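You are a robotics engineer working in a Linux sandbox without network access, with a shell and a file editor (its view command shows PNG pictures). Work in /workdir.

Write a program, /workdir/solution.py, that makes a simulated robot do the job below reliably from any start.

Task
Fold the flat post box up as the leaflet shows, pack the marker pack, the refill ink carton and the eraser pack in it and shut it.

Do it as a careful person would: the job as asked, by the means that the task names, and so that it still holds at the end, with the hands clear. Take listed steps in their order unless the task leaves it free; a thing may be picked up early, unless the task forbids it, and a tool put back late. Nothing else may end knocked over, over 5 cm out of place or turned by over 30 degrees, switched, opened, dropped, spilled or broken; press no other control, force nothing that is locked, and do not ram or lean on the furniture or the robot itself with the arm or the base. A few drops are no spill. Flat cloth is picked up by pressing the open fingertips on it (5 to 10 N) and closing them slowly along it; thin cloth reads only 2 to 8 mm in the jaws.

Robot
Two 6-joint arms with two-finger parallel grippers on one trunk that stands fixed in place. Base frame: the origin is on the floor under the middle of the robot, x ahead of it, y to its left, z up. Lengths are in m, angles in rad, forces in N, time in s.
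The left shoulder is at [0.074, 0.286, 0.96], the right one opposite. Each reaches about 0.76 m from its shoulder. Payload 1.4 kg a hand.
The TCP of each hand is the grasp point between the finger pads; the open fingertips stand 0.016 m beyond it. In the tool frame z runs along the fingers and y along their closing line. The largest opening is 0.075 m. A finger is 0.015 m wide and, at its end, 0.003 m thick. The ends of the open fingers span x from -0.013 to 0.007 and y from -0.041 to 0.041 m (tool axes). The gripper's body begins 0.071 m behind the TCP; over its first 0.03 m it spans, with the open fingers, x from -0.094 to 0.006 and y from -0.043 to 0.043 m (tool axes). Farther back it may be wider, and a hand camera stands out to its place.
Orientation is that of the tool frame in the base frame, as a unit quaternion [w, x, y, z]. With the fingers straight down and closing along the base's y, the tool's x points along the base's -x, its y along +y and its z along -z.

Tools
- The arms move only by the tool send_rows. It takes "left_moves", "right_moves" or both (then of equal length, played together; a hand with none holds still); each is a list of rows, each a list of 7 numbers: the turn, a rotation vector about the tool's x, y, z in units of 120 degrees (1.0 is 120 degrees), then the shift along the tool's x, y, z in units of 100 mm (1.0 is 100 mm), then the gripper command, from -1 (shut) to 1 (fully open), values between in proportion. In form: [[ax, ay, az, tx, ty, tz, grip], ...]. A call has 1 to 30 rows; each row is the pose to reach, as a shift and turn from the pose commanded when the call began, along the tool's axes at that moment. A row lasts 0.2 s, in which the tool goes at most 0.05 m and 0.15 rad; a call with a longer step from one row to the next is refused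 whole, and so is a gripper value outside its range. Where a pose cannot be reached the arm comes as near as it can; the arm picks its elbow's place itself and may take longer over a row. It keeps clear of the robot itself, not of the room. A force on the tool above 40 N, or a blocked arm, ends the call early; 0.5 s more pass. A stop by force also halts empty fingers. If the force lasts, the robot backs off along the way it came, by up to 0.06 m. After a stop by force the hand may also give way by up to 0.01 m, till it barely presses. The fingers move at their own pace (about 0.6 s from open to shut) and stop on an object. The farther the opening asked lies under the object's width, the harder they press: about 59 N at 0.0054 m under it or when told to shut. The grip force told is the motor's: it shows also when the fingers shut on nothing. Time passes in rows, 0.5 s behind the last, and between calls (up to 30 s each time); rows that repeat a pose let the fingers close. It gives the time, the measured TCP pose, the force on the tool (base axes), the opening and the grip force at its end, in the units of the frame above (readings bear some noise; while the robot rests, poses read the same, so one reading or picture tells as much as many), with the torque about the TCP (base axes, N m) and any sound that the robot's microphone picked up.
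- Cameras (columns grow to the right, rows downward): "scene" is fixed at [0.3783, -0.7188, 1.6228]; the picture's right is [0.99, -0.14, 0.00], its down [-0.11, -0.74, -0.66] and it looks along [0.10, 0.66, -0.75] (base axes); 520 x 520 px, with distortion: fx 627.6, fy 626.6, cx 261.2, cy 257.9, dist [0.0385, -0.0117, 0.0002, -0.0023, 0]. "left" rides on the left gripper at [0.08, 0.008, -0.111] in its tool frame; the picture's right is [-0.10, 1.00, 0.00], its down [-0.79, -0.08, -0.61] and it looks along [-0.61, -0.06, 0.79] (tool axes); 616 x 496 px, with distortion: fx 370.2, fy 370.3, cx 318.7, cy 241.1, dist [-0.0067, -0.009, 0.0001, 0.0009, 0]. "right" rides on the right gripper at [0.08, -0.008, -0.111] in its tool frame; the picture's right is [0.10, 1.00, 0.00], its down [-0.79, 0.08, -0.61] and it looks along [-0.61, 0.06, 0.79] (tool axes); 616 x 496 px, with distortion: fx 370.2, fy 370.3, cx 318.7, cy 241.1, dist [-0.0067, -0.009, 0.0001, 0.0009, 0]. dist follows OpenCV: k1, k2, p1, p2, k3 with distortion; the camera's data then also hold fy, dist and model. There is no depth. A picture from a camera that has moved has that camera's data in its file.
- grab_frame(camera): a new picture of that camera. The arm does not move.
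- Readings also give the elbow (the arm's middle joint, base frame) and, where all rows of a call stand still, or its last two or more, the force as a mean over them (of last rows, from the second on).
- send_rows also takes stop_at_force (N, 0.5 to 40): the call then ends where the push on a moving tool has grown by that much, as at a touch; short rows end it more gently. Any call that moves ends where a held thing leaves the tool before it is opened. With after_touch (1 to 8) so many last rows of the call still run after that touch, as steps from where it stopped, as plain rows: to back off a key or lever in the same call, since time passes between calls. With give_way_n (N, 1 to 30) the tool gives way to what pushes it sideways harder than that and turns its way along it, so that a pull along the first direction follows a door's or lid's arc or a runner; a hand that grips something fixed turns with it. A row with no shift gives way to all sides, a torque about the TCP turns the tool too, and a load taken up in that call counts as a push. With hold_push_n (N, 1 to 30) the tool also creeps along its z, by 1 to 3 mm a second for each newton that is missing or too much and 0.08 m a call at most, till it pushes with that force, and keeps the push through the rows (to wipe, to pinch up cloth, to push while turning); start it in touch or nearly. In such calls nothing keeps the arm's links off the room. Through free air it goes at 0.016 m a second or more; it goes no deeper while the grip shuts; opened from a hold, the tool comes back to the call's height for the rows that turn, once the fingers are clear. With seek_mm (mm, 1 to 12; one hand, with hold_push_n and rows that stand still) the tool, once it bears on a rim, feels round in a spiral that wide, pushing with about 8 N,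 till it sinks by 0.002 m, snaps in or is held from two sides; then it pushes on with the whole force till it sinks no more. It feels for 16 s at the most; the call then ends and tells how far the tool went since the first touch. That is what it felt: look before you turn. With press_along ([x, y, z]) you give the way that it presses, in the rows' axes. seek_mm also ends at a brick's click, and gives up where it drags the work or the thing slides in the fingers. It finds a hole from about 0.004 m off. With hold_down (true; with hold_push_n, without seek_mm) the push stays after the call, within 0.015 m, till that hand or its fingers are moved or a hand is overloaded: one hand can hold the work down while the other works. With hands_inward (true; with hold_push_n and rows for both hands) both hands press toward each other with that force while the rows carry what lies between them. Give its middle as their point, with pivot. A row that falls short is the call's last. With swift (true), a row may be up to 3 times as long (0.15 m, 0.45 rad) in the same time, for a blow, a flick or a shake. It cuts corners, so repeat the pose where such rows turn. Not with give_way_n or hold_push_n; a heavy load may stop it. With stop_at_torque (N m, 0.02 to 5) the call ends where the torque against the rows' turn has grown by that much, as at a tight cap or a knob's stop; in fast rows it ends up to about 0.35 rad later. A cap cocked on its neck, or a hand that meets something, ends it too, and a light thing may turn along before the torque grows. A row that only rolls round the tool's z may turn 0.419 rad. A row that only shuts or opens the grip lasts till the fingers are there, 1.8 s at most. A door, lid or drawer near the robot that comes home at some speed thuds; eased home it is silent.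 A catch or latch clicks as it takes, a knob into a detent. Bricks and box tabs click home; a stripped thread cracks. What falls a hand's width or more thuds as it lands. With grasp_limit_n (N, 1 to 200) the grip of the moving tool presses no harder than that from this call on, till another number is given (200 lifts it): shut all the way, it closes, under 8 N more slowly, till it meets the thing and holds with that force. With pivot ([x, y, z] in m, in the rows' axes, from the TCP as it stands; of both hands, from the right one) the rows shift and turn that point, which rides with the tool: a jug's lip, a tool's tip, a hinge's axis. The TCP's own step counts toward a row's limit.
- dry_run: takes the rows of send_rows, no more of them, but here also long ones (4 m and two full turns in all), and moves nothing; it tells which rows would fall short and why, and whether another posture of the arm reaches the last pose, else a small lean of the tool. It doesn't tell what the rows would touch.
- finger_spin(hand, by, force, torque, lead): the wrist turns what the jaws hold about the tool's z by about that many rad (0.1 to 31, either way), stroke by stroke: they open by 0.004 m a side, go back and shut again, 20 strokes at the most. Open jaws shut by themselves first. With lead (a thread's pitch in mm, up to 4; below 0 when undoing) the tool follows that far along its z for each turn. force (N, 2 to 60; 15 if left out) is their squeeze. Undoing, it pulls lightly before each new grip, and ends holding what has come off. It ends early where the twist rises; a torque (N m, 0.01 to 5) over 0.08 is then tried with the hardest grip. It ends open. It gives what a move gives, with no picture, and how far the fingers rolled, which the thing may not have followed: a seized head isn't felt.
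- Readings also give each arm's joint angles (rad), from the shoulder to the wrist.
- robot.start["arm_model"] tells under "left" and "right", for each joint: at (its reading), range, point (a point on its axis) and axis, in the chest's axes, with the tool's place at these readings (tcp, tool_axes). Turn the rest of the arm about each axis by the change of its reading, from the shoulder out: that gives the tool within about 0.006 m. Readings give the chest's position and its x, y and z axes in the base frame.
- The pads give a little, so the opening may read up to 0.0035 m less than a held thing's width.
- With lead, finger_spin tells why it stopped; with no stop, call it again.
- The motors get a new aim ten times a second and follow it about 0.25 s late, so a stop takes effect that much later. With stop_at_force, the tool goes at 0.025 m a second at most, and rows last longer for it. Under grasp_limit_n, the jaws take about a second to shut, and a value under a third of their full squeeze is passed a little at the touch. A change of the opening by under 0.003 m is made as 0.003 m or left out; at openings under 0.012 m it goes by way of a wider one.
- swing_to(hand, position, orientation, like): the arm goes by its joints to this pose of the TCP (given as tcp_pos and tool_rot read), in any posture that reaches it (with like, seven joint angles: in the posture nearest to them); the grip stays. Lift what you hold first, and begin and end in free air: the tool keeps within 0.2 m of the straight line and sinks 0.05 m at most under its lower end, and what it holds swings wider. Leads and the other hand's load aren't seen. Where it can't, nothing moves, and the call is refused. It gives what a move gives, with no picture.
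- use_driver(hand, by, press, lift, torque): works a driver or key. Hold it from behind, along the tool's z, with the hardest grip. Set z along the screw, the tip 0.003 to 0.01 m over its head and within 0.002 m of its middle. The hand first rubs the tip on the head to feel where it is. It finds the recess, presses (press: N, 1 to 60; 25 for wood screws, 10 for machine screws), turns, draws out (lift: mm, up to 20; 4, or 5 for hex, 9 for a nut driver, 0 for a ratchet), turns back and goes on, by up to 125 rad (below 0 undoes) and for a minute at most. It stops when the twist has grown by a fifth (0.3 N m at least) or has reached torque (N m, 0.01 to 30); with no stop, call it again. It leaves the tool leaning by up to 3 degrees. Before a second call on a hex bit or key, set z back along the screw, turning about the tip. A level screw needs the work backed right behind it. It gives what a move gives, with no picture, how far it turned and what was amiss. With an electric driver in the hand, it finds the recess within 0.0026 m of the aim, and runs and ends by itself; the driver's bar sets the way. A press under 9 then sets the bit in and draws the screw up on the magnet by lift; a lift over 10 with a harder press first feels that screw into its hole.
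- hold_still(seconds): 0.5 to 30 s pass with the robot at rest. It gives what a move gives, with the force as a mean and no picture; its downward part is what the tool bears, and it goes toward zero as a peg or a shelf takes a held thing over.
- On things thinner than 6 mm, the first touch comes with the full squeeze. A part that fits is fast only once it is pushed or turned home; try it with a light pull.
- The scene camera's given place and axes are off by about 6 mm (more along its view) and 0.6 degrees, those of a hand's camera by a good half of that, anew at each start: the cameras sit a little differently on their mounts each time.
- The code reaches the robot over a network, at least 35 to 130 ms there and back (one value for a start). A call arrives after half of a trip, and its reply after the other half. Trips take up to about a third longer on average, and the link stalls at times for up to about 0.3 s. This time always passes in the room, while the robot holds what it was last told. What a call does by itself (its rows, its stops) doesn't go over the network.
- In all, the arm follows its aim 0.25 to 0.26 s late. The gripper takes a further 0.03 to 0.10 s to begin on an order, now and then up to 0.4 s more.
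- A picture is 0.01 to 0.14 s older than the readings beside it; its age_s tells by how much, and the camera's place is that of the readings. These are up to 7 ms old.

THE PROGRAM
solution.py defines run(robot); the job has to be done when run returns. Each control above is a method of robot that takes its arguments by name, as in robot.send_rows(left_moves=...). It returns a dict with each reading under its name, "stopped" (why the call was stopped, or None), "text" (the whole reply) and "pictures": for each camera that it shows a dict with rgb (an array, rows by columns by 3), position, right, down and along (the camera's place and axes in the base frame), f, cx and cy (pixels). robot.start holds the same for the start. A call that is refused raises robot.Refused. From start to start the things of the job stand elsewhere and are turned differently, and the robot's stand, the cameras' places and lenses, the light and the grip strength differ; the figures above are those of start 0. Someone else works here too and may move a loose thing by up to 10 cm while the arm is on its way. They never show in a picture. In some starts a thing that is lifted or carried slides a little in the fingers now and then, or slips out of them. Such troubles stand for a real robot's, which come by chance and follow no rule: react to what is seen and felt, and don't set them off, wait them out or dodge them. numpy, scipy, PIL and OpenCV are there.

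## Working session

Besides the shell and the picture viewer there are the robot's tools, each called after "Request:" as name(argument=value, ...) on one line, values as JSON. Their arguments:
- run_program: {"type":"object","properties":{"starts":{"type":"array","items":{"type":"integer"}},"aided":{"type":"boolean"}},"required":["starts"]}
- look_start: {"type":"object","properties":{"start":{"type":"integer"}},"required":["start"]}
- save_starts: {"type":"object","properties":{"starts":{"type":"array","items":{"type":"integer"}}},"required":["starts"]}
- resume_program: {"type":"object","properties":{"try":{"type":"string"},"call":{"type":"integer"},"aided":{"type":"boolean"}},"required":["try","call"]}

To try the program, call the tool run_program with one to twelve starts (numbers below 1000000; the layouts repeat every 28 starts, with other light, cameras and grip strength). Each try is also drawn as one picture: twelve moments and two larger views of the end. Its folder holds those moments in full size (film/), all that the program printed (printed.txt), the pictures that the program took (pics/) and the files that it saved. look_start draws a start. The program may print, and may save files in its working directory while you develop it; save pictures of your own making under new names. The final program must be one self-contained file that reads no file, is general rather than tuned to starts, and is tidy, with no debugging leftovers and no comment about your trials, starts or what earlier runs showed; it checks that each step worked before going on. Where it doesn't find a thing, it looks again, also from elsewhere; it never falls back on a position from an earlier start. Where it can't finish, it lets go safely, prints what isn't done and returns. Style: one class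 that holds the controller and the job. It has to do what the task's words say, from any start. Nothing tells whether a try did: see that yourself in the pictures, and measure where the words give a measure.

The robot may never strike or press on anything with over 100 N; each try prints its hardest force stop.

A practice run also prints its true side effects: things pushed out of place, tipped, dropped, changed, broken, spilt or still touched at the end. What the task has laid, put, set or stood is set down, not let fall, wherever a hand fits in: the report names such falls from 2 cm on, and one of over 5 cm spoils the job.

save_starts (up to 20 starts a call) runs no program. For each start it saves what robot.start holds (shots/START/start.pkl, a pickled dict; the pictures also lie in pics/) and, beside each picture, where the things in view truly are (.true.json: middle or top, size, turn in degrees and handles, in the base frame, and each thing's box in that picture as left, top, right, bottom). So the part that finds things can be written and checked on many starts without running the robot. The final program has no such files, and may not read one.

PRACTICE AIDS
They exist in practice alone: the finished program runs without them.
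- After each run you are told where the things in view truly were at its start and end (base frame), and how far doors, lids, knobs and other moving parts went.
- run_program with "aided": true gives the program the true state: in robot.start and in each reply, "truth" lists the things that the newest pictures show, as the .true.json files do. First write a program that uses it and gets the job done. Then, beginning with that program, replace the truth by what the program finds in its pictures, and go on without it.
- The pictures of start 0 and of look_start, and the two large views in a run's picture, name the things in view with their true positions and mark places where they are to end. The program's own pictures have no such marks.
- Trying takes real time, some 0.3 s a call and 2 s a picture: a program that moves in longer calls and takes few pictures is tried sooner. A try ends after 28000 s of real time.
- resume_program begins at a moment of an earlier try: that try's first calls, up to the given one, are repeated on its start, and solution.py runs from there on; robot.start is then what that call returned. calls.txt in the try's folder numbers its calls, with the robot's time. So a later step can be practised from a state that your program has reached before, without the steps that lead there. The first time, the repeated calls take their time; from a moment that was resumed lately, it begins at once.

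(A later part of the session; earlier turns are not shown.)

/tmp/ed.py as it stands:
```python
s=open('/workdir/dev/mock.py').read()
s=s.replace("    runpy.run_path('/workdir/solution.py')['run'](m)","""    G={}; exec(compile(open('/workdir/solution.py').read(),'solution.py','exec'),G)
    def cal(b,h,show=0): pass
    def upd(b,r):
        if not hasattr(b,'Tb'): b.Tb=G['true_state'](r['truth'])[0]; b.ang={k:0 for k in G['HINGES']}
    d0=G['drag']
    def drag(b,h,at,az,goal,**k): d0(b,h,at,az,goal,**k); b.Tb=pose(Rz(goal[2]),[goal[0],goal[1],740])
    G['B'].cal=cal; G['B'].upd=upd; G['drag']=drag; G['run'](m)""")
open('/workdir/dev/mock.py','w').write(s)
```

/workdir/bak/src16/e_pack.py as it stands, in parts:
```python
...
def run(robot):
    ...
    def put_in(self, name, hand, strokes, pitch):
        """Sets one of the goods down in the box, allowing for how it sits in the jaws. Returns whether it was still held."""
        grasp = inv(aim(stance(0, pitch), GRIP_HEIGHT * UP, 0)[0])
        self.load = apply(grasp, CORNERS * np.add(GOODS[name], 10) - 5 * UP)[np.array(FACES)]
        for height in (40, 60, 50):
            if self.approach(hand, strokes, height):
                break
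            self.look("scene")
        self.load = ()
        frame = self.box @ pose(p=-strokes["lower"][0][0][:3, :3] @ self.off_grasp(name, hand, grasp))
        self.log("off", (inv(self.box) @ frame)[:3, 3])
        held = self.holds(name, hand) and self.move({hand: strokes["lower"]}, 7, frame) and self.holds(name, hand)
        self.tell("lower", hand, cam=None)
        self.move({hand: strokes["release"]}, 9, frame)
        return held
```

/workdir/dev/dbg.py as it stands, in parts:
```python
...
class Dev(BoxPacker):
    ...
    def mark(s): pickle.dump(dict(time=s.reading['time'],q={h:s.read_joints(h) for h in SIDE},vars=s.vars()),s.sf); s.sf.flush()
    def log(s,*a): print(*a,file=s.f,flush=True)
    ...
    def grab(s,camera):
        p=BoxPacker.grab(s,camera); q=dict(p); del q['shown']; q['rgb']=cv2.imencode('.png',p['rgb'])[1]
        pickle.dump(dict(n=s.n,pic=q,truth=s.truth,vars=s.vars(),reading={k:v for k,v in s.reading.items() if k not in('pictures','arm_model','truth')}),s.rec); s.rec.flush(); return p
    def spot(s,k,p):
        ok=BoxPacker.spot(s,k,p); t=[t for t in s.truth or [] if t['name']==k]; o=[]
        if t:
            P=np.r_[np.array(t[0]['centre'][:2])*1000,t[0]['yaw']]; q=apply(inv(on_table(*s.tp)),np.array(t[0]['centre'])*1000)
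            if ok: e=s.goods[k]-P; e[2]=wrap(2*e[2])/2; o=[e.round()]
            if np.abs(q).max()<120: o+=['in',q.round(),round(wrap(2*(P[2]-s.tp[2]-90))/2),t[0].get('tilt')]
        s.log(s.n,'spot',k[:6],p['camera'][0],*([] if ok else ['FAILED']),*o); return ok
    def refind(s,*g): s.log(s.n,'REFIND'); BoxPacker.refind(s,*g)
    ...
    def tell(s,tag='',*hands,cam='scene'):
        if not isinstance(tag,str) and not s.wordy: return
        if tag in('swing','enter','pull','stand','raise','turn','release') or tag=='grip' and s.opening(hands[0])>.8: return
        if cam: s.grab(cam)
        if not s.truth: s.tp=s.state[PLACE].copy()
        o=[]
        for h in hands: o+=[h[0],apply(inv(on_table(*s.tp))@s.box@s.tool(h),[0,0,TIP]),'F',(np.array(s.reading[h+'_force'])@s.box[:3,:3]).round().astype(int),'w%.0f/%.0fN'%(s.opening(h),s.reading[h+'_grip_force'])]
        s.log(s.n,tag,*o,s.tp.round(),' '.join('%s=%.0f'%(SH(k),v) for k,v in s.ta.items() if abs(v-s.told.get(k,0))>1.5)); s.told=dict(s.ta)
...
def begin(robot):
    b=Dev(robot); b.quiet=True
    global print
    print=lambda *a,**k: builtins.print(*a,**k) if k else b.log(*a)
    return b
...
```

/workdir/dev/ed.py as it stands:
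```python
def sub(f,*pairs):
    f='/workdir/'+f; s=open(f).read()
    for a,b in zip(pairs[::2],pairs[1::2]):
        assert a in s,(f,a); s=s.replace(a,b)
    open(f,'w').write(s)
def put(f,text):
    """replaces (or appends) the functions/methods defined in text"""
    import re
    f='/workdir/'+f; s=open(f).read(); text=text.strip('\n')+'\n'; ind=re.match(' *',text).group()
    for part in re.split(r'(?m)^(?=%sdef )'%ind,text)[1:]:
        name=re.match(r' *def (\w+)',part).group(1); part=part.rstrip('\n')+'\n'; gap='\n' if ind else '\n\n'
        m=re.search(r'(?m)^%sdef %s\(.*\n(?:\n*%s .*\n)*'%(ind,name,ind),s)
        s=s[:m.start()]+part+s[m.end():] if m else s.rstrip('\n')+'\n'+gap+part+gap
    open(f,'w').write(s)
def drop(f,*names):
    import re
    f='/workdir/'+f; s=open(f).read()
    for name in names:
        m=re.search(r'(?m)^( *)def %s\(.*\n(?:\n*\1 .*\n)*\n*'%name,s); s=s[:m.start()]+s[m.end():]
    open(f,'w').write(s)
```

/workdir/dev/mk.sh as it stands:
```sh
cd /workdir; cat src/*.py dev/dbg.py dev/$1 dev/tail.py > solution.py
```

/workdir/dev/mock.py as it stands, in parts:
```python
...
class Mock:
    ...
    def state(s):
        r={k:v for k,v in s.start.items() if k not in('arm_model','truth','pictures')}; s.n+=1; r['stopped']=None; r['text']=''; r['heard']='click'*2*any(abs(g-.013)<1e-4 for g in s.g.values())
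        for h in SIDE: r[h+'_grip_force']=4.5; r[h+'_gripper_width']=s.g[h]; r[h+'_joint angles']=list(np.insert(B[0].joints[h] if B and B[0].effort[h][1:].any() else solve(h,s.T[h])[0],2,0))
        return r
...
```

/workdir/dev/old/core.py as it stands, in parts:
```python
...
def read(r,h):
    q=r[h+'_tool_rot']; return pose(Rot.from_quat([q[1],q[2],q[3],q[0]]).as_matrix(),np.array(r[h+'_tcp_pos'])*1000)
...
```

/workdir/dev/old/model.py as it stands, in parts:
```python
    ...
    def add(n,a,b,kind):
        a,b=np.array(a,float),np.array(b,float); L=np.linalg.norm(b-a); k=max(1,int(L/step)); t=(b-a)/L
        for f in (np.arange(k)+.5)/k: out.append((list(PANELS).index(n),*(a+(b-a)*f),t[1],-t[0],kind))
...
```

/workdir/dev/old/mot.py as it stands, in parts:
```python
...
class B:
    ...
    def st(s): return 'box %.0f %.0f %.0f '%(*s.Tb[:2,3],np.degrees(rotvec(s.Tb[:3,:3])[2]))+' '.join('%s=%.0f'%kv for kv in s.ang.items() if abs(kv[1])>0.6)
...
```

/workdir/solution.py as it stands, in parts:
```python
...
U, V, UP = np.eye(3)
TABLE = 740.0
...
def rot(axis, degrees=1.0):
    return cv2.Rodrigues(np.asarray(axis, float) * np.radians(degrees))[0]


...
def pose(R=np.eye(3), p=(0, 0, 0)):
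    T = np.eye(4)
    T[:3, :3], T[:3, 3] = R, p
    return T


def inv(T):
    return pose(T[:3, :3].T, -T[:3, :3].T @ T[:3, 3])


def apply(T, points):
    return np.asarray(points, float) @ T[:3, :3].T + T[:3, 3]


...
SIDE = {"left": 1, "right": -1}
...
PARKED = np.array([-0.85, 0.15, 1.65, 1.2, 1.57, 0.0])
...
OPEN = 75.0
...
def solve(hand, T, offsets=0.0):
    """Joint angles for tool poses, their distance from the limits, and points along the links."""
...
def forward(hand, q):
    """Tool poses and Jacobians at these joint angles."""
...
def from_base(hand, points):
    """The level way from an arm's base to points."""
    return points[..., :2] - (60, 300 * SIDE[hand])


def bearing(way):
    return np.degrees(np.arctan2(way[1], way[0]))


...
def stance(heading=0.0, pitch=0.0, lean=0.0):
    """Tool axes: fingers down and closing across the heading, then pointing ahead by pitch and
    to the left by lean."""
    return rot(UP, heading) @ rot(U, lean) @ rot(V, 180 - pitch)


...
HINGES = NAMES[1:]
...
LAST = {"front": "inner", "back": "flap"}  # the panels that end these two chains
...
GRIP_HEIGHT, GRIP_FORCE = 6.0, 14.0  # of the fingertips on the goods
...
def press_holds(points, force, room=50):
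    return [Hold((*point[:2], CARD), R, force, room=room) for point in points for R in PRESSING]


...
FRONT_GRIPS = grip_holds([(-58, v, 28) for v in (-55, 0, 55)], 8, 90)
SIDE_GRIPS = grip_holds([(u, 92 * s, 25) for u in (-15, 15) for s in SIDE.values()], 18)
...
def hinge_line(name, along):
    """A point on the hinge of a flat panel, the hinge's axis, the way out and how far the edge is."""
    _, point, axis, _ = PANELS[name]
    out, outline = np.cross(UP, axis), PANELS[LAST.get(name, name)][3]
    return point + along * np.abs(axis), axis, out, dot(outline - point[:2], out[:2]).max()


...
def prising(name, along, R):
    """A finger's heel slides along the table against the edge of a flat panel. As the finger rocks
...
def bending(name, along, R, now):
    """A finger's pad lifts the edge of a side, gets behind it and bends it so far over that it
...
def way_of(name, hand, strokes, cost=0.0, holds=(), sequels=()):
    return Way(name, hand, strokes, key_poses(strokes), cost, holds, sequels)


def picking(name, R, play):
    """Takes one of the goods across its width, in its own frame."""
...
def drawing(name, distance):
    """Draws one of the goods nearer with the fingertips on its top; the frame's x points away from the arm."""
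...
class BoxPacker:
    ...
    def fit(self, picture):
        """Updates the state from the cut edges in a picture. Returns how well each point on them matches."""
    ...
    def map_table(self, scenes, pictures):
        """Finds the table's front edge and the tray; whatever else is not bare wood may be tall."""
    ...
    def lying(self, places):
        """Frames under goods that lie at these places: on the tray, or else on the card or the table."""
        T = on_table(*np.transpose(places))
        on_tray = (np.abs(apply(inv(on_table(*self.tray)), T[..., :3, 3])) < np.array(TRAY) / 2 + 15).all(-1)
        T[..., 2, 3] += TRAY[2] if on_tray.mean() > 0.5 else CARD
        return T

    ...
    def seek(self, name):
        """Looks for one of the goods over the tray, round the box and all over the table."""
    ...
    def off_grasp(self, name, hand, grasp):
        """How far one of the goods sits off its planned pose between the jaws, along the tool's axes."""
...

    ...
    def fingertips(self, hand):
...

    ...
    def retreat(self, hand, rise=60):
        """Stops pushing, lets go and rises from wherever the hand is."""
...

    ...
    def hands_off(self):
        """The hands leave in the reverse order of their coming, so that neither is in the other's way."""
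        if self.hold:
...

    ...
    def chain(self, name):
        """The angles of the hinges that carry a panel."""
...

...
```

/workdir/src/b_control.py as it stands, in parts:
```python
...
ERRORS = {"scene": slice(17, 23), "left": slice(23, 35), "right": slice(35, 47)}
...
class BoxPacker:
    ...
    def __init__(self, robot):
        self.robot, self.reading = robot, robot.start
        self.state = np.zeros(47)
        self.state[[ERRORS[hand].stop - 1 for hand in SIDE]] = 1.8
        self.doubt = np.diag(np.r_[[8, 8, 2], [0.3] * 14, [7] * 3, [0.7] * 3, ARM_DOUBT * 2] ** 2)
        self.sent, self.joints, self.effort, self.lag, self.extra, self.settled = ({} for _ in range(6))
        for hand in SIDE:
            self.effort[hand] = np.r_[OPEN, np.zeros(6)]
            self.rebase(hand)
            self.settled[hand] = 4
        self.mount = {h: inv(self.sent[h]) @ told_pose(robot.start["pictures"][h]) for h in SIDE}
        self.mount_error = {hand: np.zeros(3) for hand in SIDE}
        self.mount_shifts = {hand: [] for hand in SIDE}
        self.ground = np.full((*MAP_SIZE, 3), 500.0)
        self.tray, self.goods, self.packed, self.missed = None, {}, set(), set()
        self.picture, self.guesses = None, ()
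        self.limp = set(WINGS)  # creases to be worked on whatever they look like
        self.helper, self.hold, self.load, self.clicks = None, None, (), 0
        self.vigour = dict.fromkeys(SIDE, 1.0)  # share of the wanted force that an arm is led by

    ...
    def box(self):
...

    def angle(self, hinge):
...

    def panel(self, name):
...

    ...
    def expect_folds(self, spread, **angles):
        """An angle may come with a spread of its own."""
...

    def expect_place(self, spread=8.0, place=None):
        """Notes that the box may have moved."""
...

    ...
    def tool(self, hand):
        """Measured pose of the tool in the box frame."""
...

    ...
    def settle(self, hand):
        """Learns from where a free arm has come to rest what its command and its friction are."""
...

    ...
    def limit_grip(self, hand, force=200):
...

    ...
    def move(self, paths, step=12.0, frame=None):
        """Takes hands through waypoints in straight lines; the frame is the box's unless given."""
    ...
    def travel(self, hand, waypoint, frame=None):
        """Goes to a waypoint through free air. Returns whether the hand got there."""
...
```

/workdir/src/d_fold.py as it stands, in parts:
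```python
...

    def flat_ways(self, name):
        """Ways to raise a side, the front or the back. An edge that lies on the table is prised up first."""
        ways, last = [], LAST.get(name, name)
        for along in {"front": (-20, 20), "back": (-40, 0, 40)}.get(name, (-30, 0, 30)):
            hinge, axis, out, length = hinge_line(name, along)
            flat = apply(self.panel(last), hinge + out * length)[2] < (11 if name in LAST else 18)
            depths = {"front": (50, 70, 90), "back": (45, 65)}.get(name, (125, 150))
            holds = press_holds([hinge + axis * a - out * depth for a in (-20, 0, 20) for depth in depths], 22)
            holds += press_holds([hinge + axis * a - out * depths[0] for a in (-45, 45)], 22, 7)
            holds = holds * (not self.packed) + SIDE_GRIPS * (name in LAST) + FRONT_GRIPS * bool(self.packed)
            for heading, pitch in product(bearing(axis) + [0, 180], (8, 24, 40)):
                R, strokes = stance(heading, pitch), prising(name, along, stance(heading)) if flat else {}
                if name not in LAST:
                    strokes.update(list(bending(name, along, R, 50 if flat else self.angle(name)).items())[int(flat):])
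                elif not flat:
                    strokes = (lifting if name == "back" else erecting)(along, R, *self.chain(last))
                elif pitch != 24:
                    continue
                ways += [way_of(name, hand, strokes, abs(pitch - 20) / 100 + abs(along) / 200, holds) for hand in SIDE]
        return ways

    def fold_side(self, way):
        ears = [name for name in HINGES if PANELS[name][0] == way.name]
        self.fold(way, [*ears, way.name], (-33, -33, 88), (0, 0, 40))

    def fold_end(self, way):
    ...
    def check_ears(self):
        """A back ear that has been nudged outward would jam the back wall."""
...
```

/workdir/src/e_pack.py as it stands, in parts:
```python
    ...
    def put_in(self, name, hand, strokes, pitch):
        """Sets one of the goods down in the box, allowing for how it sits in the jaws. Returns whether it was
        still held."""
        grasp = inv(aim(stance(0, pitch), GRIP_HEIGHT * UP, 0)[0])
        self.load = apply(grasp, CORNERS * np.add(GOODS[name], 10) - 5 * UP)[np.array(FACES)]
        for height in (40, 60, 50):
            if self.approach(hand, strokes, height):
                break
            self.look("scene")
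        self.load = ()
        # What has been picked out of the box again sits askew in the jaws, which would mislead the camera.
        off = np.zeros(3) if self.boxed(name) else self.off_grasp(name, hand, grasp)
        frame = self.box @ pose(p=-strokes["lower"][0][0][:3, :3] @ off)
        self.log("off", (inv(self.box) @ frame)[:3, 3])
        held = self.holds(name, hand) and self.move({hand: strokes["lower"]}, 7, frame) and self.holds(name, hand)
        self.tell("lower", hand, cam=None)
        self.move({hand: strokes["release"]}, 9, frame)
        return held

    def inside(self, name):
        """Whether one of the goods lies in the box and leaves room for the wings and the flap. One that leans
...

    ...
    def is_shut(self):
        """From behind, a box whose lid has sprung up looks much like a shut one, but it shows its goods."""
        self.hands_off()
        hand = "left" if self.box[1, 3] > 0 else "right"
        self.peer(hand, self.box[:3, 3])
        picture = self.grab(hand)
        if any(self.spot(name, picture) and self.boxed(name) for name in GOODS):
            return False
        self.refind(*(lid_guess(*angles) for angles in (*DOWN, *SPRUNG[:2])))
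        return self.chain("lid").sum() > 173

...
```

```bash
cd /workdir; cat dev/dbg.py; echo ------; cat dev/mock.py; echo -----; sed -n 395,425p runs/113_start76/calls.txt | tr '\n' ';'; cat runs/113_start76/printed.txt; sed -n 1,60p src/a_geometry.py; tail -30 runs/106_start36/log.txt | cut -c1-200
```

```text
import pickle, copy, glob, time
np.set_printoptions(precision=1, suppress=True, linewidth=200)
TN={'inner wall':'inner','wall top':'top','front wall':'front','back wall':'back','left lid wing':'left wing','right lid wing':'right wing','lid flap':'flap'}
SH=lambda n:''.join(w[0] for w in n.split()) if ' ' in n else n
def true_state(truth):
    T={TN.get(t['name'][14:],t['name'][14:]):t for t in truth if t['name'].startswith('flat post box')}; ang={k:t['now'] for k,t in T.items() if k in HINGES}
    if '' not in T: return None,ang
    b=T['']; PP=panel_poses([ang.get(h,0) for h in HINGES]); A=[[0,0,1.4]]; Q=[np.array(b['centre'])*1000]
    for k in ang:
        if 'ear' not in k and 'wing' not in k and all(h in ang for h in HINGES if carries(h,k)): A.append(apply(PP[NAMES.index(k)],PANELS[k][1])); Q.append(np.array(T[k]['pivot'])*1000)
    A,Q=np.array(A),np.array(Q); a,q=A-A.mean(0),Q-Q.mean(0); y=np.radians(b['yaw']+90)
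    yaw=np.degrees(np.arctan2((a[:,0]*q[:,1]-a[:,1]*q[:,0]).sum()+3000*np.sin(y),(a[:,:2]*q[:,:2]).sum()+3000*np.cos(y))); p=Q.mean(0)-rot(UP,yaw)@A.mean(0); ang['tilt']=b['tilt']
    return np.array([p[0],p[1],yaw]),ang
class Tap:
    """counts calls, keeps the truth"""
    def __init__(s,robot,b): s.r=robot; s.b=b; s.start=robot.start; s.Refused=getattr(robot,'Refused',KeyError)
    def __getattr__(s,k):
        def f(**a):
            r=getattr(s.r,k)(**a); s.b.n+=1; s.b.took(r)
            ex=[l[:110] for l in r.get('text','').split('\n') if l and (not l.startswith(('left','right','chest','time:')) or 'reach' in l) and 'stops so far' not in l]
            if r.get('stopped') and not ex: ex=[str(r['stopped'])[:100]]
            if k_ok(k) and ex: s.b.log('  ##',s.b.n,ex)
            return r
        k_ok=lambda k:k!='grab_frame'
        return f
class Dev(BoxPacker):
    wordy=False; picture=None; load=(); guesses=(); clicks=0; told={}; cheat=False; quiet=False
    def __init__(s,robot):
        s.n=0; s.tp=None; s.ta={}; s.truth=None; s.f=open('log.txt','w'); s.rec=open('rec.pkl','wb'); s.sf=open('state.pkl','wb'); st=robot.start
        if st['time']>0.5:
            s.robot=Tap(robot,s); s.reading=st
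            for f in sorted(glob.glob('/workdir/runs/*/state.pkl'))[::-1]:
                S=[x for x in loadall(f) if 'q' in x and abs(x['time']-st['time'])<8 and max(np.abs(s.read_joints(h)-x['q'][h]).max() for h in SIDE)<.006]
                if S: x=min(S[::-1],key=lambda x:round(abs(x['time']-st['time']),1)); s.__dict__.update(x['vars']); s.n=len([l for l in open(f[:-9]+'calls.txt') if float(l.split()[1])<=st['time']+.01]) if 'pictures' in st else s.n; s.log('resumed',f[14:-10],s.n); s.upgrade(); break
            else: raise Exception('NO STATE')
        else: BoxPacker.__init__(s,Tap(robot,s))
        s.took(st)
    def upgrade(s):
        if 'extra' not in s.__dict__: s.extra={h:np.zeros(6) for h in SIDE}
        s.__dict__.setdefault('limp',set()); s.__dict__.setdefault('vigour',dict.fromkeys(SIDE,1.0))
        if s.hold is None: s.helper=None
        elif isinstance(s.hold[0],str): s.helper,s.hold=s.hold[0],Hold((*s.hold[1],CARD),s.hold[2],20,0)
    def vars(s): return {k:v for k,v in s.__dict__.items() if k not in('robot','reading','f','rec','sf','truth','picture')}
    def mark(s): pickle.dump(dict(time=s.reading['time'],q={h:s.read_joints(h) for h in SIDE},vars=s.vars()),s.sf); s.sf.flush()
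    def log(s,*a): print(*a,file=s.f,flush=True)
    def took(s,r):
        if r.get('truth'):
            s.truth=r['truth']; p,a=true_state(r['truth']); s.ta.update(a); s.fresh=a
            if p is not None: s.tp=p
    def play(s,*a):
        r=BoxPacker.play(s,*a); s.mark(); return r
    def grab(s,camera):
        p=BoxPacker.grab(s,camera); q=dict(p); del q['shown']; q['rgb']=cv2.imencode('.png',p['rgb'])[1]
        pickle.dump(dict(n=s.n,pic=q,truth=s.truth,vars=s.vars(),reading={k:v for k,v in s.reading.items() if k not in('pictures','arm_model','truth')}),s.rec); s.rec.flush(); return p
    def spot(s,k,p):
        ok=BoxPacker.spot(s,k,p); t=[t for t in s.truth or [] if t['name']==k]; o=[]
        if t:
            P=np.r_[np.array(t[0]['centre'][:2])*1000,t[0]['yaw']]; q=apply(inv(on_table(*s.tp)),np.array(t[0]['centre'])*1000)
            if ok: e=s.goods[k]-P; e[2]=wrap(2*e[2])/2; o=[e.round()]
            if np.abs(q).max()<120: o+=['in',q.round(),round(wrap(2*(P[2]-s.tp[2]-90))/2),t[0].get('tilt')]
        s.log(s.n,'spot',k[:6],p['camera'][0],*([] if ok else ['FAILED']),*o); return ok
    def refind(s,*g): s.log(s.n,'REFIND'); BoxPacker.refind(s,*g)
    def look(s,camera,*g,**k):
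        sd0=np.sqrt(np.diag(s.doubt))[FOLDS]+[9*bool(g and h in g[0]) for h in HINGES]; s.match=0; ok=BoxPacker.look(s,camera,*g,**k); p=s.picture; sd=np.sqrt(np.diag(s.doubt))[FOLDS]; fr=getattr(s,'fresh',{})
        e=s.state[PLACE]-s.tp if s.truth and s.tp is not None else s.state[PLACE].copy(); e[2]=wrap(e[2])
        txt=' '.join('%s=%.0f%s%s'%(SH(h),s.angle(h),'?' if d>4 else '','(%.0f)'%fr[h] if h in fr else '') for h,d0,d in zip(HINGES,sd0,sd) if d0>4 or abs(s.angle(h)-fr.get(h,s.angle(h)))>5)
        if not s.quiet or not ok or txt or np.abs(e).max()>5 or s.match<.6: s.log(s.n,'look',p['camera'][0],'%.2f'%s.match,'' if ok else 'FAILED',e.round(),txt)
        if s.cheat:
            for h in HINGES:
                if h in fr and abs(s.angle(h)-fr[h])>4: s.expect(h,fr[h],1)
            if np.abs(e).max()>4: s.expect_place(1,s.tp)
        s.mark(); return ok
    def tell(s,tag='',*hands,cam='scene'):
        if not isinstance(tag,str) and not s.wordy: return
        if tag in('swing','enter','pull','stand','raise','turn','release') or tag=='grip' and s.opening(hands[0])>.8: return
        if cam: s.grab(cam)
        if not s.truth: s.tp=s.state[PLACE].copy()
        o=[]
        for h in hands: o+=[h[0],apply(inv(on_table(*s.tp))@s.box@s.tool(h),[0,0,TIP]),'F',(np.array(s.reading[h+'_force'])@s.box[:3,:3]).round().astype(int),'w%.0f/%.0fN'%(s.opening(h),s.reading[h+'_grip_force'])]
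        s.log(s.n,tag,*o,s.tp.round(),' '.join('%s=%.0f'%(SH(k),v) for k,v in s.ta.items() if abs(v-s.told.get(k,0))>1.5)); s.told=dict(s.ta)
def loadall(f):
    out=[]; f=open(f,'rb')
    while 1:
        try: out.append(pickle.load(f))
        except Exception: return out
def begin(robot):
    b=Dev(robot); b.quiet=True
    global print
    print=lambda *a,**k: builtins.print(*a,**k) if k else b.log(*a)
    return b
def stage(b,names,ways,do):
    names=list(names)
    while names:
        W=[ways(n) for n in names]; name,hand,st=b.prepare(sum(W,[]),W); b.log(b.n,'==',name); do(name,hand,st); names.remove(name)
def steps(b,h,tag,path,cam='scene',each=False):
    for p in ([[w] for w in path] if each else [path]): b.move({h:p}); b.tell(tag,h,cam=cam)
import builtins, traceback
Hold.__module__='builtins'; builtins.Hold=Hold
------
"""mock.py start | mock.py run call : kinematic stand-in; catches crashes, long rows and reach problems offline"""
import sys,os,json,pickle,glob
exec(compile(open('/tmp/mocksol.py').read(),'solution.py','exec'))
B=[]; _begin=begin
def begin(r): B.append(_begin(r)); return B[0]
class Mock:
    class Refused(Exception): pass
    def __init__(s,n):
        s.start=pickle.load(open(f'/workdir/shots/{n%28}/start.pkl','rb')); s.start['truth']=list({t['name']:t for c in ERRORS for t in json.load(open(f'/workdir/shots/{n%28}/pics/000_{c}.true.json'))['things']}.values())
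        s.T={h:forward(h,np.delete(s.start[h+'_joint angles'],2))[0] for h in SIDE}; s.g={h:.075 for h in SIDE}; s.n=0; s.rows=0
    def state(s):
        r={k:v for k,v in s.start.items() if k not in('arm_model','truth','pictures')}; s.n+=1; r['stopped']=None; r['text']=''; r['heard']='click'*2*any(abs(g-.013)<1e-4 for g in s.g.values())
        for h in SIDE: r[h+'_grip_force']=4.5; r[h+'_gripper_width']=s.g[h]; r[h+'_joint angles']=list(np.insert(B[0].joints[h] if B and B[0].effort[h][1:].any() else solve(h,s.T[h])[0],2,0))
        return r
    def send_rows(s,**k):
        s.lim=k.get('grasp_limit_n',getattr(s,'lim',200))
        for h in SIDE:
            T0=s.T[h]; bad=None
            for row in k.get(h+'_moves',[]):
                T=T0@pose(rot(row[:3],120),np.array(row[3:6])*100); D=inv(s.T[h])@T
                if np.linalg.norm(D[:3,3])>50 or np.linalg.norm(turn_of(D))>8.59: raise s.Refused('long row')
                if solve(h,T)[1]<0.01: bad=solve(h,T)[0].round(2).tolist()
                s.T[h]=T; s.g[h]=max((row[6]+1)*.0375,.008)
            if bad: print('call',s.n+1,h,'at limit',bad)
        s.rows+=max(len(k.get(h+'_moves',[])) for h in SIDE)
        g=gap(*[arm_balls(h,s.T[h],s.g[h]*1000)[1] for h in SIDE])
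        if g<15: print('call',s.n+1,'arms gap',round(g))
        return s.state()
    def hold_still(s,seconds): return s.state()
def mock_survey(b):
    p=dict(b.reading['pictures']['scene'],camera='scene'); P=[dict(p,shown=b.unhidden(p,b.camera_pose(p)))]; H=[dict(b.reading['pictures'][h],camera=h,joints=b.read_joints(h),opening=75) for h in SIDE]
    b.expect_place(1,b.tp); b.map_table(P,P+[dict(p,shown=b.unhidden(p,b.camera_pose(p))) for p in H])
    m=[t for t in b.truth if t['name'] in('marker pack','eraser pack')]; c=np.array([t['centre'][:2] for t in m])*1000; d=c[1]-c[0]
    if np.hypot(*b.tray[:2]-c.mean(0))>25:
        b.tray=np.r_[c.mean(0),np.degrees(np.arctan2(d[1],d[0]))]; t=distance_from(stamp([rectangle(*TRAY)],b.tray)>0); tall=distance_from((b.ground[...,2]==0)&(t>60)); b.ground[...,1:]=np.dstack([np.min([t,tall,MAP[...,0]-130],0),tall]); b.log('mock tray')
def mock_spot(b,k,p):
    if b.angle('lid')>40: return False
    t=[t for t in b.truth if t['name']==k][0]; b.goods[k]=np.r_[np.array(t['centre'][:2])*1000,t['yaw']]; return True
Dev.off_grasp=lambda *a: np.zeros(3)
Dev.survey=mock_survey; Dev.spot=mock_spot; Dev.holds=Dev.inside=lambda *a:True
def mock_look(b,camera,*g,**k):
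    if g: b.expect_folds(0,**g[0])
    b.doubt[:17]=0; b.doubt[:,:17]=0
    for h in HINGES:
        if b.angle(h)==25: b.expect(h,35,0)
    return True
Dev.look=mock_look; Dev.grab=lambda *a:None; Dev.tell=lambda *a,**k:None; Dev.mark=lambda s:pickle.dumps({k:v for k,v in s.vars().items() if k!='ground'}); Dev.calibrate=lambda *a:None
if __name__=='__main__':
    d='/tmp/mock/'+sys.argv[1]; os.makedirs(d,exist_ok=True); os.chdir(d)
    if len(sys.argv)>2:
        f=glob.glob('/workdir/runs/%s*/state.pkl'%sys.argv[1])[0]; m=Mock(int(f.split('start')[1].split('/')[0])); S=[x for x in loadall(f) if x['vars']['n']<=int(sys.argv[2])][-1]
        m.T={h:forward(h,S['q'][h])[0] for h in SIDE}; m.start=dict(m.state(),time=S['time'],truth=m.start['truth']); m.n=S['vars']['n']
    else: m=Mock(int(sys.argv[1]))
    run(m); pickle.dump(B[0].vars(),open('end.pkl','wb')); builtins.print(open('log.txt').read()[-1500:],'mock ok',m.n,'calls',m.rows/5,'s')
-----
395 1062.4 s send_rows;396 1066.0 s send_rows;397 1066.1 s grab_frame;398 1069.8 s send_rows;399 1069.8 s grab_frame;400 1070.9 s send_rows;401 1073.7 s send_rows;402 1073.7 s grab_frame;403 1075.6 s send_rows;404 1075.6 s grab_frame;405 1081.0 s send_rows;406 1081.9 s send_rows;407 1082.7 s send_rows;408 1089.6 s send_rows;409 1091.9 s send_rows;410 1092.7 s send_rows;411 1097.5 s send_rows;412 1101.5 s send_rows;413 1101.6 s grab_frame;414 1105.7 s send_rows;415 1112.0 s send_rows;416 1112.1 s grab_frame;417 1113.1 s send_rows;418 1115.2 s send_rows;419 1115.3 s grab_frame;420 1119.6 s send_rows;421 1119.7 s grab_frame;422 1125.0 s send_rows;423 1125.0 s grab_frame;424 1129.5 s send_rows;425 1129.6 s grab_frame;Stopped: the lid does not stay shut. Not done: shutting the box.
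"""Folds a flat post box, packs three goods in it and shuts it.

Lengths are in mm, hinge angles in degrees, joint angles in rad and forces in N. The box frame
has its origin on the table under the middle of the base: u runs toward the lid, v to the left.
"""
import re
from collections import namedtuple
from contextlib import suppress
from itertools import permutations, product, starmap
from operator import itemgetter

import cv2
import numpy as np
from scipy.ndimage import binary_fill_holes, binary_opening, distance_transform_edt
from scipy.optimize import least_squares
from scipy.spatial.transform import Rotation

U, V, UP = np.eye(3)
TABLE = 740.0


# ---------------------------------------------------------------- rigid motions

def unit(v):
    return v / np.linalg.norm(v, axis=-1, keepdims=True)


def dot(a, b):
    return (a * b).sum(-1)


def rot(axis, degrees=1.0):
    return cv2.Rodrigues(np.asarray(axis, float) * np.radians(degrees))[0]


def turn_of(R):
    """Rotation vector in degrees."""
    return np.degrees(Rotation.from_matrix(R[:3, :3]).as_rotvec())


def pose(R=np.eye(3), p=(0, 0, 0)):
    T = np.eye(4)
    T[:3, :3], T[:3, 3] = R, p
    return T


def inv(T):
    return pose(T[:3, :3].T, -T[:3, :3].T @ T[:3, 3])


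def apply(T, points):
    return np.asarray(points, float) @ T[:3, :3].T + T[:3, 3]


def about(point, axis, degrees):
    """Turns round a line; degrees may be an array."""
    angle, X = np.radians(degrees)[..., None, None], np.zeros((4, 4))
    X[:3, :3] = [[0, -axis[2], axis[1]], [axis[2], 0, -axis[0]], [-axis[1], axis[0], 0]]
    X[:3, 3] = -X[:3, :3] @ point
    return np.eye(4) + np.sin(angle) * X + (1 - np.cos(angle)) * (X @ X)
530 REFIND
532 look s 0.75  [ 7. -3.  0.] 
534 look l 0.68  [ 6. -3. -0.] 
534 spot refill l [ 4. -3. -0.] in [-17.  21.  14.] 3 0
534 spot eraser l [11. -7. 16.] in [-15. -40.  24.] 1 23
534 spot marker l [ 6. -2. -0.] in [34.  9. 12.] 0 0
carry to [458. 171. 112.] left 16 0 
536 look l 0.50  [ 5. -4. -0.] 
way lid left [-0.6 -0.  -0.8] [-55.5  40. ] [ 0.6 -0.5 -0.6]
543 look r 0.51  [ 3. -2.  0.] 
547 look l 0.58  [ 1. -2. -1.] 
548 == shut
556 half l [32.7 41.5 74.2] F [ 2 -3  1] w0/40N r [-58.5  32.4  53.4] F [-6  6 18] w8/0N [455. 179. 113.] back=91 rbe=90 lid=50
559 slide l [24.  40.9 77.2] F [ 5 -1  0] w0/39N [455. 179. 113.] lid=54
561 slid l [25.7 41.1 76.1] F [0 2 4] w0/39N r [-58.9  32.6  53.1] F [-5  3 18] w7/0N [455. 179. 113.] 
box slid [456.3 175.6 112.1]
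564 look r 0.61  [ -7. -14.  -0.] lid=44(54) flap=51(55)
567 touch r [-30.7  65.  129.2] F [ 1 -1  1] w55/0N [455. 179. 113.] flap=55
569 catch r [-38.4  66.   99.6] F [0 3 1] w55/0N [455. 179. 113.] lid=62 flap=67
572 fence l [99.2 51.6 11.7] F [ 6  1 22] w75/0N r [-38.   65.8  99.6] F [0 2 2] w55/0N [455. 178. 113.] 
583 tuck r [-23.8  78.9  57. ] F [ 1 -8 -2] w55/1N [456. 177. 114.] back=87 lid=86 lw=92 flap=91
585 hop r [-44.8  74.3  73.4] F [ 3 -1 -1] w66/0N [465. 168. 123.] lid=95 flap=85
589 home r [-45.4  81.2  49.5] F [-3  6 11] w66/0N [465. 168. 123.] 
595 spot marker l FAILED
595 spot refill l FAILED in [-17.  23.  14.] 2 0
595 spot eraser l FAILED
595 REFIND
597 look s 0.00 FAILED [-17.  -4. -10.] back=88(88) lid=96? flap=84 lw=92 rw=92
599 look l 0.78  [ 2. -2. -1.] back=87(88) lid=95(96) flap=80?(84) lw=93(92) rw=92
The box is folded, packed and shut.
```

View /workdir/runs/113_start76/film.png

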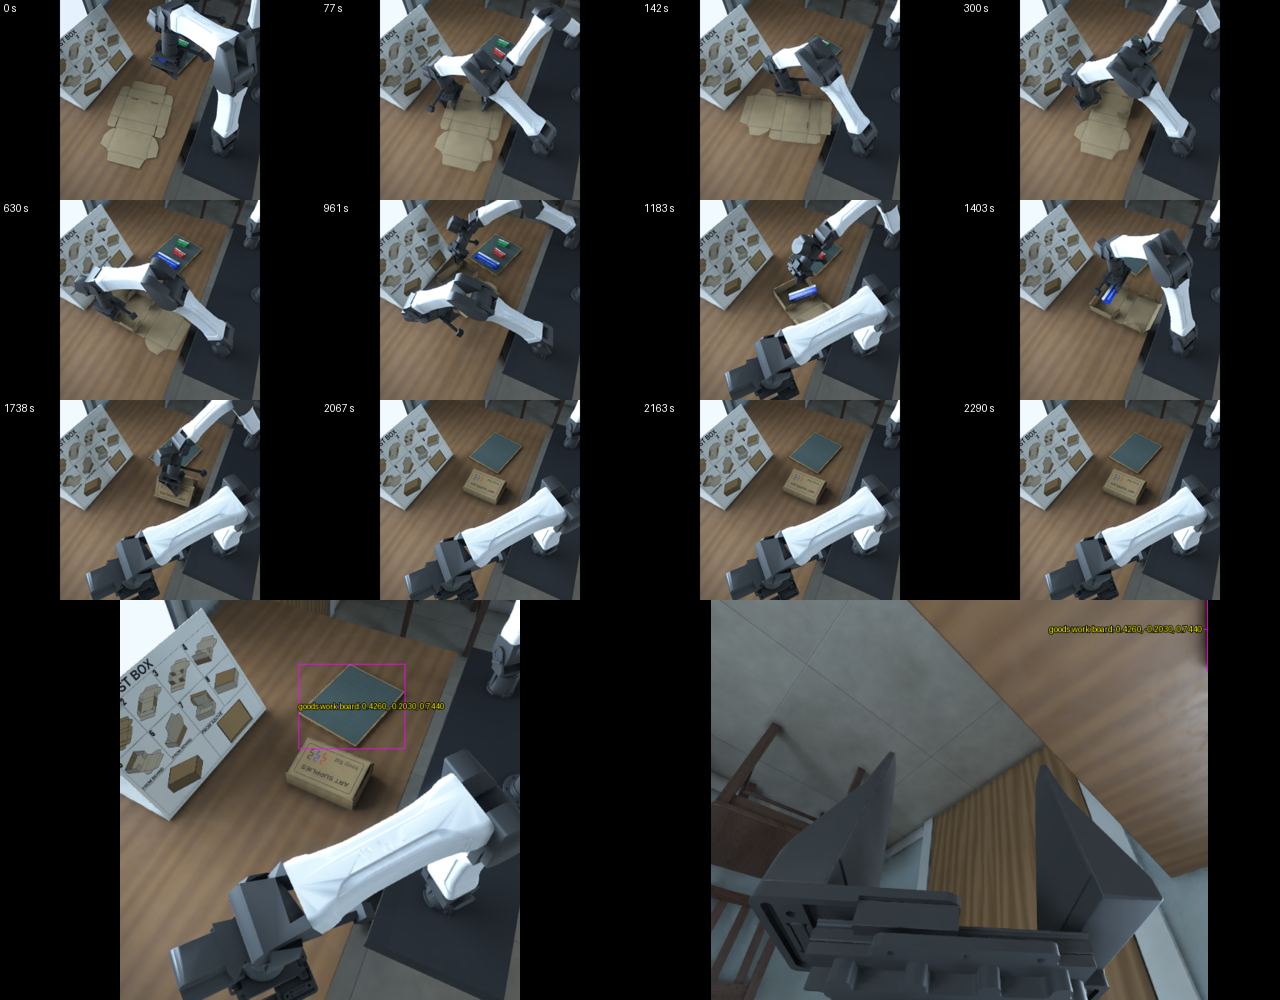

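```bash
cd /workdir; cat > /tmp/e_new.py <<'EOF'
exec(open('/workdir/dev/ed.py').read())
put('src/d_fold.py','''
    def flat_ways(self, name):
        """Ways to raise a side, the front or the back. An edge that lies on the table is prised up first,
        and so is one that is barely up if there is no room to pinch it."""
        ways, last = [], LAST.get(name, name)
        for along in {"front": (-20, 20), "back": (-40, 0, 40)}.get(name, (-30, 0, 30)):
            hinge, axis, out, length = hinge_line(name, along)
            height = apply(self.panel(last), hinge + out * length)[2]
            low = height < (11 if name in LAST else 18)
            depths = {"front": (50, 70, 90), "back": (45, 65)}.get(name, (125, 150))
            holds = press_holds([hinge + axis * a - out * depth for a in (-20, 0, 20) for depth in depths], 22)
            holds += press_holds([hinge + axis * a - out * depths[0] for a in (-45, 45)], 22, 7)
            holds = holds * (not self.packed) + SIDE_GRIPS * (name in LAST) + FRONT_GRIPS * bool(self.packed)
            for flat, heading, pitch in product({low, height < 22 if name in LAST else low}, bearing(axis) + [0, 180], (8, 24, 40)):
                R, strokes = stance(heading, pitch), prising(name, along, stance(heading)) if flat else {}
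                if name not in LAST:
                    strokes.update(list(bending(name, along, R, 50 if flat else self.angle(name)).items())[int(flat):])
                elif not flat:
                    strokes = (lifting if name == "back" else erecting)(along, R, *self.chain(last))
                elif pitch != 24:
                    continue
                cost = abs(pitch - 20) / 100 + abs(along) / 200 + 1.5 * (flat != low)
                ways += [way_of(name, hand, strokes, cost, holds) for hand in SIDE]
        return ways
''')
put('src/e_pack.py','''
    def boxed(self, place):
        """Whether a place is between the walls of the box."""
        return (np.abs(apply(inv(self.box), (*place[:2], TABLE))[:2]) < (62, 92)).all()

    def best_pick(self, name, place, hand, pitch):
        """The room that there is to pick one of the goods up at that place, and the strokes with the least lean."""
        frame, now, boxed, rated = self.lying(place), self.box @ self.tool(hand), self.boxed(place), []
        for heading, lean in product((0, 180), (0,) if boxed else (0, -8, 8, -16, 16)):
            strokes = picking(name, stance(heading, pitch, lean), 9 if boxed and self.packed else 22)
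            poses = frame @ [strokes[key][-1][0] for key in ("reach", "lift", "view")]
            room = 300 * solve(hand, poses, np.radians(self.state[ERRORS[hand]][:6]))[1].min() - 10
            rated.append((min(room, 20) - abs(lean) / 2 + 3 * poses[0, :3, 0] @ now[:3, 0], room, strokes))
        return max(rated, key=itemgetter(0))[1:]

    def fetch(self, name):
        """Finds one of the goods and gets it within reach. Returns the room to pick it up, by hand and pitch,
        or to put it back if it lies amiss in the box."""
        for tries in range(4):
            self.seek(name)
            boxed = self.boxed(self.goods[name])
            place = self.homes.get(name, self.tray) if boxed else self.goods[name]
            rooms = {(hand, pitch): self.best_pick(name, place, hand, pitch)[0] for hand, pitch in product(SIDE, (8, 22, 38))}
            point = self.lying(place)[:3, 3]
            hand = "left" if point[1] > 0 else "right"
            out = from_base(hand, point)
            if boxed or max(rooms.values()) > 0 and (tries > 1 or np.hypot(*out) < (545 if name in self.missed else 615)):
                return rooms
            path, frame = drawing(name, np.hypot(*out)), pose(rot(UP, bearing(out)), point)
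            self.log(self.n, "DRAW", hand, np.hypot(*out), max(rooms.values()))
            if 500 < np.hypot(*out) < 715 and self.travel(hand, path[0], frame):
                self.move({hand: path[1:]}, 8, frame)
                self.settle(hand)
        raise RuntimeError(f"the {name} lies out of reach")

    def pick(self, name, hand, pitch):
        """Follows one of the goods till it lies right under the hand, and lifts it."""
        for _ in range(4):
            place = self.goods[name]
            room, strokes = self.best_pick(name, place, hand, pitch)
            if not (room > -8 and self.travel(hand, strokes["view"][0], self.lying(place)) and self.spot(name, self.grab(hand))):
                return False
            if np.hypot(*(self.goods[name] - place)[:2]) < 7:
                break
        strokes, frame = self.best_pick(name, self.goods[name], hand, pitch)[1], self.lying(self.goods[name])
        if not self.move({hand: strokes["reach"]}, 8, frame):
            return False
        lack = (frame @ strokes["reach"][-1][0] - self.box @ self.tool(hand))[:3, 3]
        frame = pose(p=np.clip(lack, -8, 8)) @ frame
        self.move({hand: strokes["reach"][-1:]}, 8, frame)
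        self.limit_grip(hand, GRIP_FORCE)
        self.tell("reach %s %s" % (lack, apply(inv(self.lying(self.goods[name])) @ self.box, self.fingertips(hand))), cam=None)
        return self.move({hand: strokes["grip"] + strokes["lift"]}, 12, frame) and self.holds(name, hand)

    def put_back(self, name, hand, pitch):
        """What is picked out of the box sits askew in the jaws, so it goes back to its first place to be picked anew."""
        place = self.goods[name] = self.homes[name]
        strokes, frame = self.best_pick(name, place, hand, pitch)[1], self.lying(place)
        self.log(self.n, "== put back", place)
        self.travel(hand, strokes["lift"][-1], frame)
        self.move({hand: (strokes["grip"][2:] + strokes["lift"])[::-1]}, 8, frame)
        self.tell("back", hand, cam=None)
        self.move({hand: strokes["reach"][-1:] * 3 + strokes["reach"][::-1]}, 9, frame)

    def pack(self, way):
        name, hand, strokes = way[:3]
        pitch = np.degrees(np.arccos(-strokes["lower"][0][0][2, 2]))
        picked, placed = self.pick(name, hand, pitch), False
        boxed = self.boxed(self.goods[name])
        if picked:
            self.homes.setdefault(name, self.goods[name])
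            placed = (self.put_back(name, hand, pitch) if boxed else self.put_in(name, hand, strokes, pitch))
        else:
            self.retreat(hand)
            self.missed.add(name)
        self.settle(hand)
        self.limit_grip(hand)
        if placed:
            self.refind()
            self.packed = {good for good in self.packed | {name} if not self.spot(good, self.picture) or self.inside(good)}
        elif picked and boxed and not self.packed:
            self.check_ears()
            self.hands_off()
''')
sub('src/e_pack.py','''        # What has been picked out of the box again sits askew in the jaws, which would mislead the camera.
        off = np.zeros(3) if self.boxed(name) else self.off_grasp(name, hand, grasp)
        frame = self.box @ pose(p=-strokes["lower"][0][0][:3, :3] @ off)
''','''        frame = self.box @ pose(p=-strokes["lower"][0][0][:3, :3] @ self.off_grasp(name, hand, grasp))
''','self.spot(name, picture) and self.boxed(name) for','self.spot(name, picture) and self.boxed(self.goods[name]) for')
sub('src/b_control.py','''self.tray, self.goods, self.packed, self.missed = None, {}, set(), set()
''','''self.tray, self.packed, self.missed = None, set(), set()
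        self.goods, self.homes = {}, {}  # where the goods were last seen, and where they were first picked up
''')
sub('dev/dbg.py',"s.__dict__.setdefault('limp',set());","s.__dict__.setdefault('limp',set()); s.__dict__.setdefault('homes',{});",
 "if st['time']>0.5:","if st['time']>0.5 and not s.anew:","wordy=False;","anew=False; wordy=False;")
EOF
python /tmp/e_new.py; grep -n "boxed(\|best_pick(" src/*.py
cat > dev/y76.py <<'EOF'
def run(robot):
    Dev.anew=True
    b=begin(robot); b.quiet=False
    def survey(s):
        s.limit_grip('right'); s.limit_grip('left')
        s.grab('scene'); s.grab('right')
        s.expect_place(3,s.tp)
        A=dict({'left side':90,'right side':90,'front':89,'top':82,'inner':97,'back':15,'lid':15,'flap':55,'left wing':90,'right wing':90},**{n:89 for n in HINGES if 'ear' in n}); A.update({k:v for k,v in s.ta.items() if k in HINGES})
        s.expect_folds(2,**A); s.log(s.tp,A); s.clicks=2; s.limp=set()
        scenes=[]
        for swing in (-0.85,-0.3,0.3):
            for hand in SIDE: s.travel(hand,(forward(hand,np.r_[swing,PARKED[1:]])[0],[OPEN]),np.eye(4))
            scenes.append(s.grab('scene'))
        pics=scenes+[s.grab(h) for h in SIDE]
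        for p in pics[-3:]: s.fit(p)
        s.map_table(scenes,pics); s.log('tray',s.tray)
        s.refind(); s.refind()
        T={t['name']:t for t in s.truth}
        s.seek('refill ink carton'); s.seek('eraser pack')
        i,e=s.goods['refill ink carton'],s.goods['eraser pack']; d=i[:2]-e[:2]
        s.homes['marker pack']=np.r_[i[:2]+0.95*d,(i[2]+e[2])/2 if abs(i[2]-e[2])<40 else i[2]]; s.log('home',s.homes)
        s.mark()
    Dev.survey=survey
    for k in ('fold_walls',): setattr(Dev,k,lambda s:0)
    real=Dev.check_ears; first=[]
    Dev.check_ears=lambda s:(real(s) if first else first.append(1))
    b.run()
EOF
cp solution.py /tmp/keep_clean3.py; sh dev/mk.sh y76.py; python -c "import ast;ast.parse(open('/workdir/solution.py').read())"; grep -n "hand_\|def \|=" dev/final.py | head -30
```

```text
src/e_pack.py:4:    def boxed(self, place):
src/e_pack.py:8:    def best_pick(self, name, place, hand, pitch):
src/e_pack.py:10:        frame, now, boxed, rated = self.lying(place), self.box @ self.tool(hand), self.boxed(place), []
src/e_pack.py:23:            boxed = self.boxed(self.goods[name])
src/e_pack.py:25:            rooms = {(hand, pitch): self.best_pick(name, place, hand, pitch)[0] for hand, pitch in product(SIDE, (8, 22, 38))}
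src/e_pack.py:47:            room, strokes = self.best_pick(name, place, hand, pitch)
src/e_pack.py:52:        strokes, frame = self.best_pick(name, self.goods[name], hand, pitch)[1], self.lying(self.goods[name])
src/e_pack.py:92:        boxed = self.boxed(self.goods[name])
src/e_pack.py:218:        if any(self.spot(name, picture) and self.boxed(self.goods[name]) for name in GOODS):
src/e_pack.py:276:        strokes, frame = self.best_pick(name, place, hand, pitch)[1], self.lying(place)
3:s=''.join(open(f).read() for f in sorted(glob.glob('/workdir/src/*.py')))
4:s=''.join(l for l in s.splitlines(True) if not re.match(r'\s*self\.(log|tell)\(|\s*self\.match = ',l))
5:s=re.sub(r'\n{4,}','\n\n\n',s); s=re.sub(r'\n{3}(    )',r'\n\n\1',s)
7:tree=ast.dump(ast.parse(s)); W=120; skip=set()
9:    L=s.split('\n'); stack=[]; cand={}; prev=None; opened={}
10:    toks=list(tokenize.generate_tokens(io.StringIO(s).readline))
12:        r,c=t.start; line=L[r-1]
13:        if t.string in(')',']','}') and t.type==tokenize.OP: stack.pop()
14:        elif stack and len(line)>W and line not in skip and prev.end[0]==r and prev.end[1]<=W and t.type not in(tokenize.NL,tokenize.COMMENT):
15:            k=0 if t.string=='for' else 0.6 if t.string=='if' else 0.5 if prev.string==',' and not infor else 0.7 if t.string in('and','or','else') else 1.2 if t.string in('+','-') and line[c+1]==' ' else 1.6 if t.string in '*@><' and line[c+1]==' ' else None
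16:            ind=stack[-1][1]+1
17:            if k is not None and c-ind>12 and ind+len(line)-c<=W+25: cand.setdefault(r,[]).append((len(stack)+k+max(0,ind+len(line)-c-W)*.3+abs(c-95)/90+ (len(line)-c<10),c,ind))
18:        if t.string=='for': infor=True
19:        if t.string=='in' or prev is None: infor=False
20:        if t.string in('(','[','{') and t.type==tokenize.OP: stack.append(t.start)
21:        prev=t
23:    for r in sorted(cand,reverse=True):
24:        _,c,ind=min(cand[r]); l=L[r-1]; L[r-1:r]=[l[:c].rstrip(),' '*ind+l[c:]]
25:    s='\n'.join(L)
26:assert tree==ast.dump(ast.parse(s))
```

Request:
resume_program(try="113_start76", call=443, aided=true)

```text
start 76: the program ran to its end; ended at 1183 s after 0 calls; force stops 0; side effects: none; picture: runs/115_start76/film.png
truly, at the start (base frame, m): flat post box middle [0.442, 0.228, 0.741], turned 9.0 degrees; marker pack middle [0.444, -0.106, 0.758], turned -14.0 degrees; flat post box inside top [0.441, 0.23, 0.743], turned 9.0 degrees; refill ink carton middle [0.402, -0.183, 0.76], turned -21.0 degrees; eraser pack middle [0.409, -0.268, 0.757], turned -9.0 degrees; goods work board middle [0.421, -0.188, 0.744], turned -16.0 degrees; flat post box left front ear middle [0.342, 0.123, 0.741], turned to -0.0 degrees (shut 90.0, open 0.0); flat post box left side middle [0.327, 0.209, 0.741], turned to 0.0 degrees (shut 90.0, open 0.0); flat post box front wall middle [0.456, 0.143, 0.741], turned to -0.0 degrees (shut 90.0, open 0.0); flat post box wall top middle [0.46, 0.116, 0.741], turned to -0.0 degrees (shut 90.0, open 0.0); flat post box inner wall middle [0.464, 0.09, 0.741], turned to -0.0 degrees (shut 90.0, open 0.0); flat post box left back ear middle [0.314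, 0.293, 0.741], turned to 0.0 degrees (shut 90.0, open 0.0); flat post box back wall middle [0.428, 0.312, 0.741], turned to -0.0 degrees (shut 90.0, open 0.0); flat post box left lid wing middle [0.311, 0.378, 0.741], turned to 0.0 degrees (shut 90.0, open 0.0); flat post box right front ear middle [0.57, 0.16, 0.741], turned to -0.0 degrees (shut 90.0, open 0.0); flat post box right side middle [0.556, 0.247, 0.741], turned to 0.0 degrees (shut 90.0, open 0.0)
truly, at the end (base frame, m): flat post box middle [0.415, 0.117, 0.741], turned 56.0 degrees; marker pack middle [0.376, 0.116, 0.778], turned 34.0 degrees; flat post box inside top [0.413, 0.118, 0.743], turned 56.0 degrees; refill ink carton middle [0.402, -0.183, 0.76], turned -21.0 degrees; eraser pack middle [0.409, -0.268, 0.757], turned -9.0 degrees; flat post box wall top middle [0.464, 0.085, 0.79], turned to 78.5 degrees (shut 90.0, open 0.0); flat post box inner wall middle [0.46, 0.087, 0.767], turned to 100.5 degrees (shut 90.0, open 0.0); flat post box left back ear middle [0.324, 0.099, 0.765], turned to 74.3 degrees (shut 90.0, open 0.0); flat post box front wall middle [0.466, 0.083, 0.766], turned to 89.5 degrees (shut 90.0, open 0.0); flat post box right back ear middle [0.401, 0.204, 0.765], turned to 87.2 degrees (shut 90.0, open 0.0); flat post box left side middle [0.364, 0.041, 0.766], turned to 90.8 degrees (shut 90.0, open 0.0); flat post box left front ear middle [0.429, 0.033, 0.765], turned to 89.6 degrees (shut 90.0, open 0.0); flat post box back wall middle [0.343, 0.164, 0.744], turned to 5.8 degrees (shut 90.0, open 0.0); flat post box right side middle [0.465, 0.193, 0.766], turned to 90.0 degrees (shut 90.0, open 0.0); flat post box right front ear middle [0.498, 0.137, 0.766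], turned to 89.6 degrees (shut 90.0, open 0.0); flat post box lid middle [0.277, 0.208, 0.751], turned to -0.6 degrees (shut 90.0, open 0.0)
truly, parts that move: flat post box left front ear turns from 90 (shut) to 0 (open) degrees: -0 at the start, -20.2 to 162.6 on the way, 89.6 at the end; flat post box left side turns from 90 (shut) to 0 (open) degrees: 0 at the start, 0 to 143.4 on the way, 90.8 at the end; flat post box front wall turns from 90 (shut) to 0 (open) degrees: -0 at the start, -0.9 to 90.7 on the way, 89.5 at the end; flat post box wall top turns from 90 (shut) to 0 (open) degrees: -0 at the start, -0.1 to 97.7 on the way, 78.5 at the end; flat post box inner wall turns from 90 (shut) to 0 (open) degrees: -0 at the start, -0 to 109.7 on the way, 100.5 at the end; flat post box left back ear turns from 90 (shut) to 0 (open) degrees: 0 at the start, -20.2 to 162.1 on the way, 74.3 at the end; flat post box back wall turns from 90 (shut) to 0 (open) degrees: -0 at the start, -2.3 to 42.8 on the way, 5.8 at the end; flat post box left lid wing turns from 90 (shut) to 0 (open) degrees: 0 at the start, 0 to 172 on the way, 93.3 at the end
```

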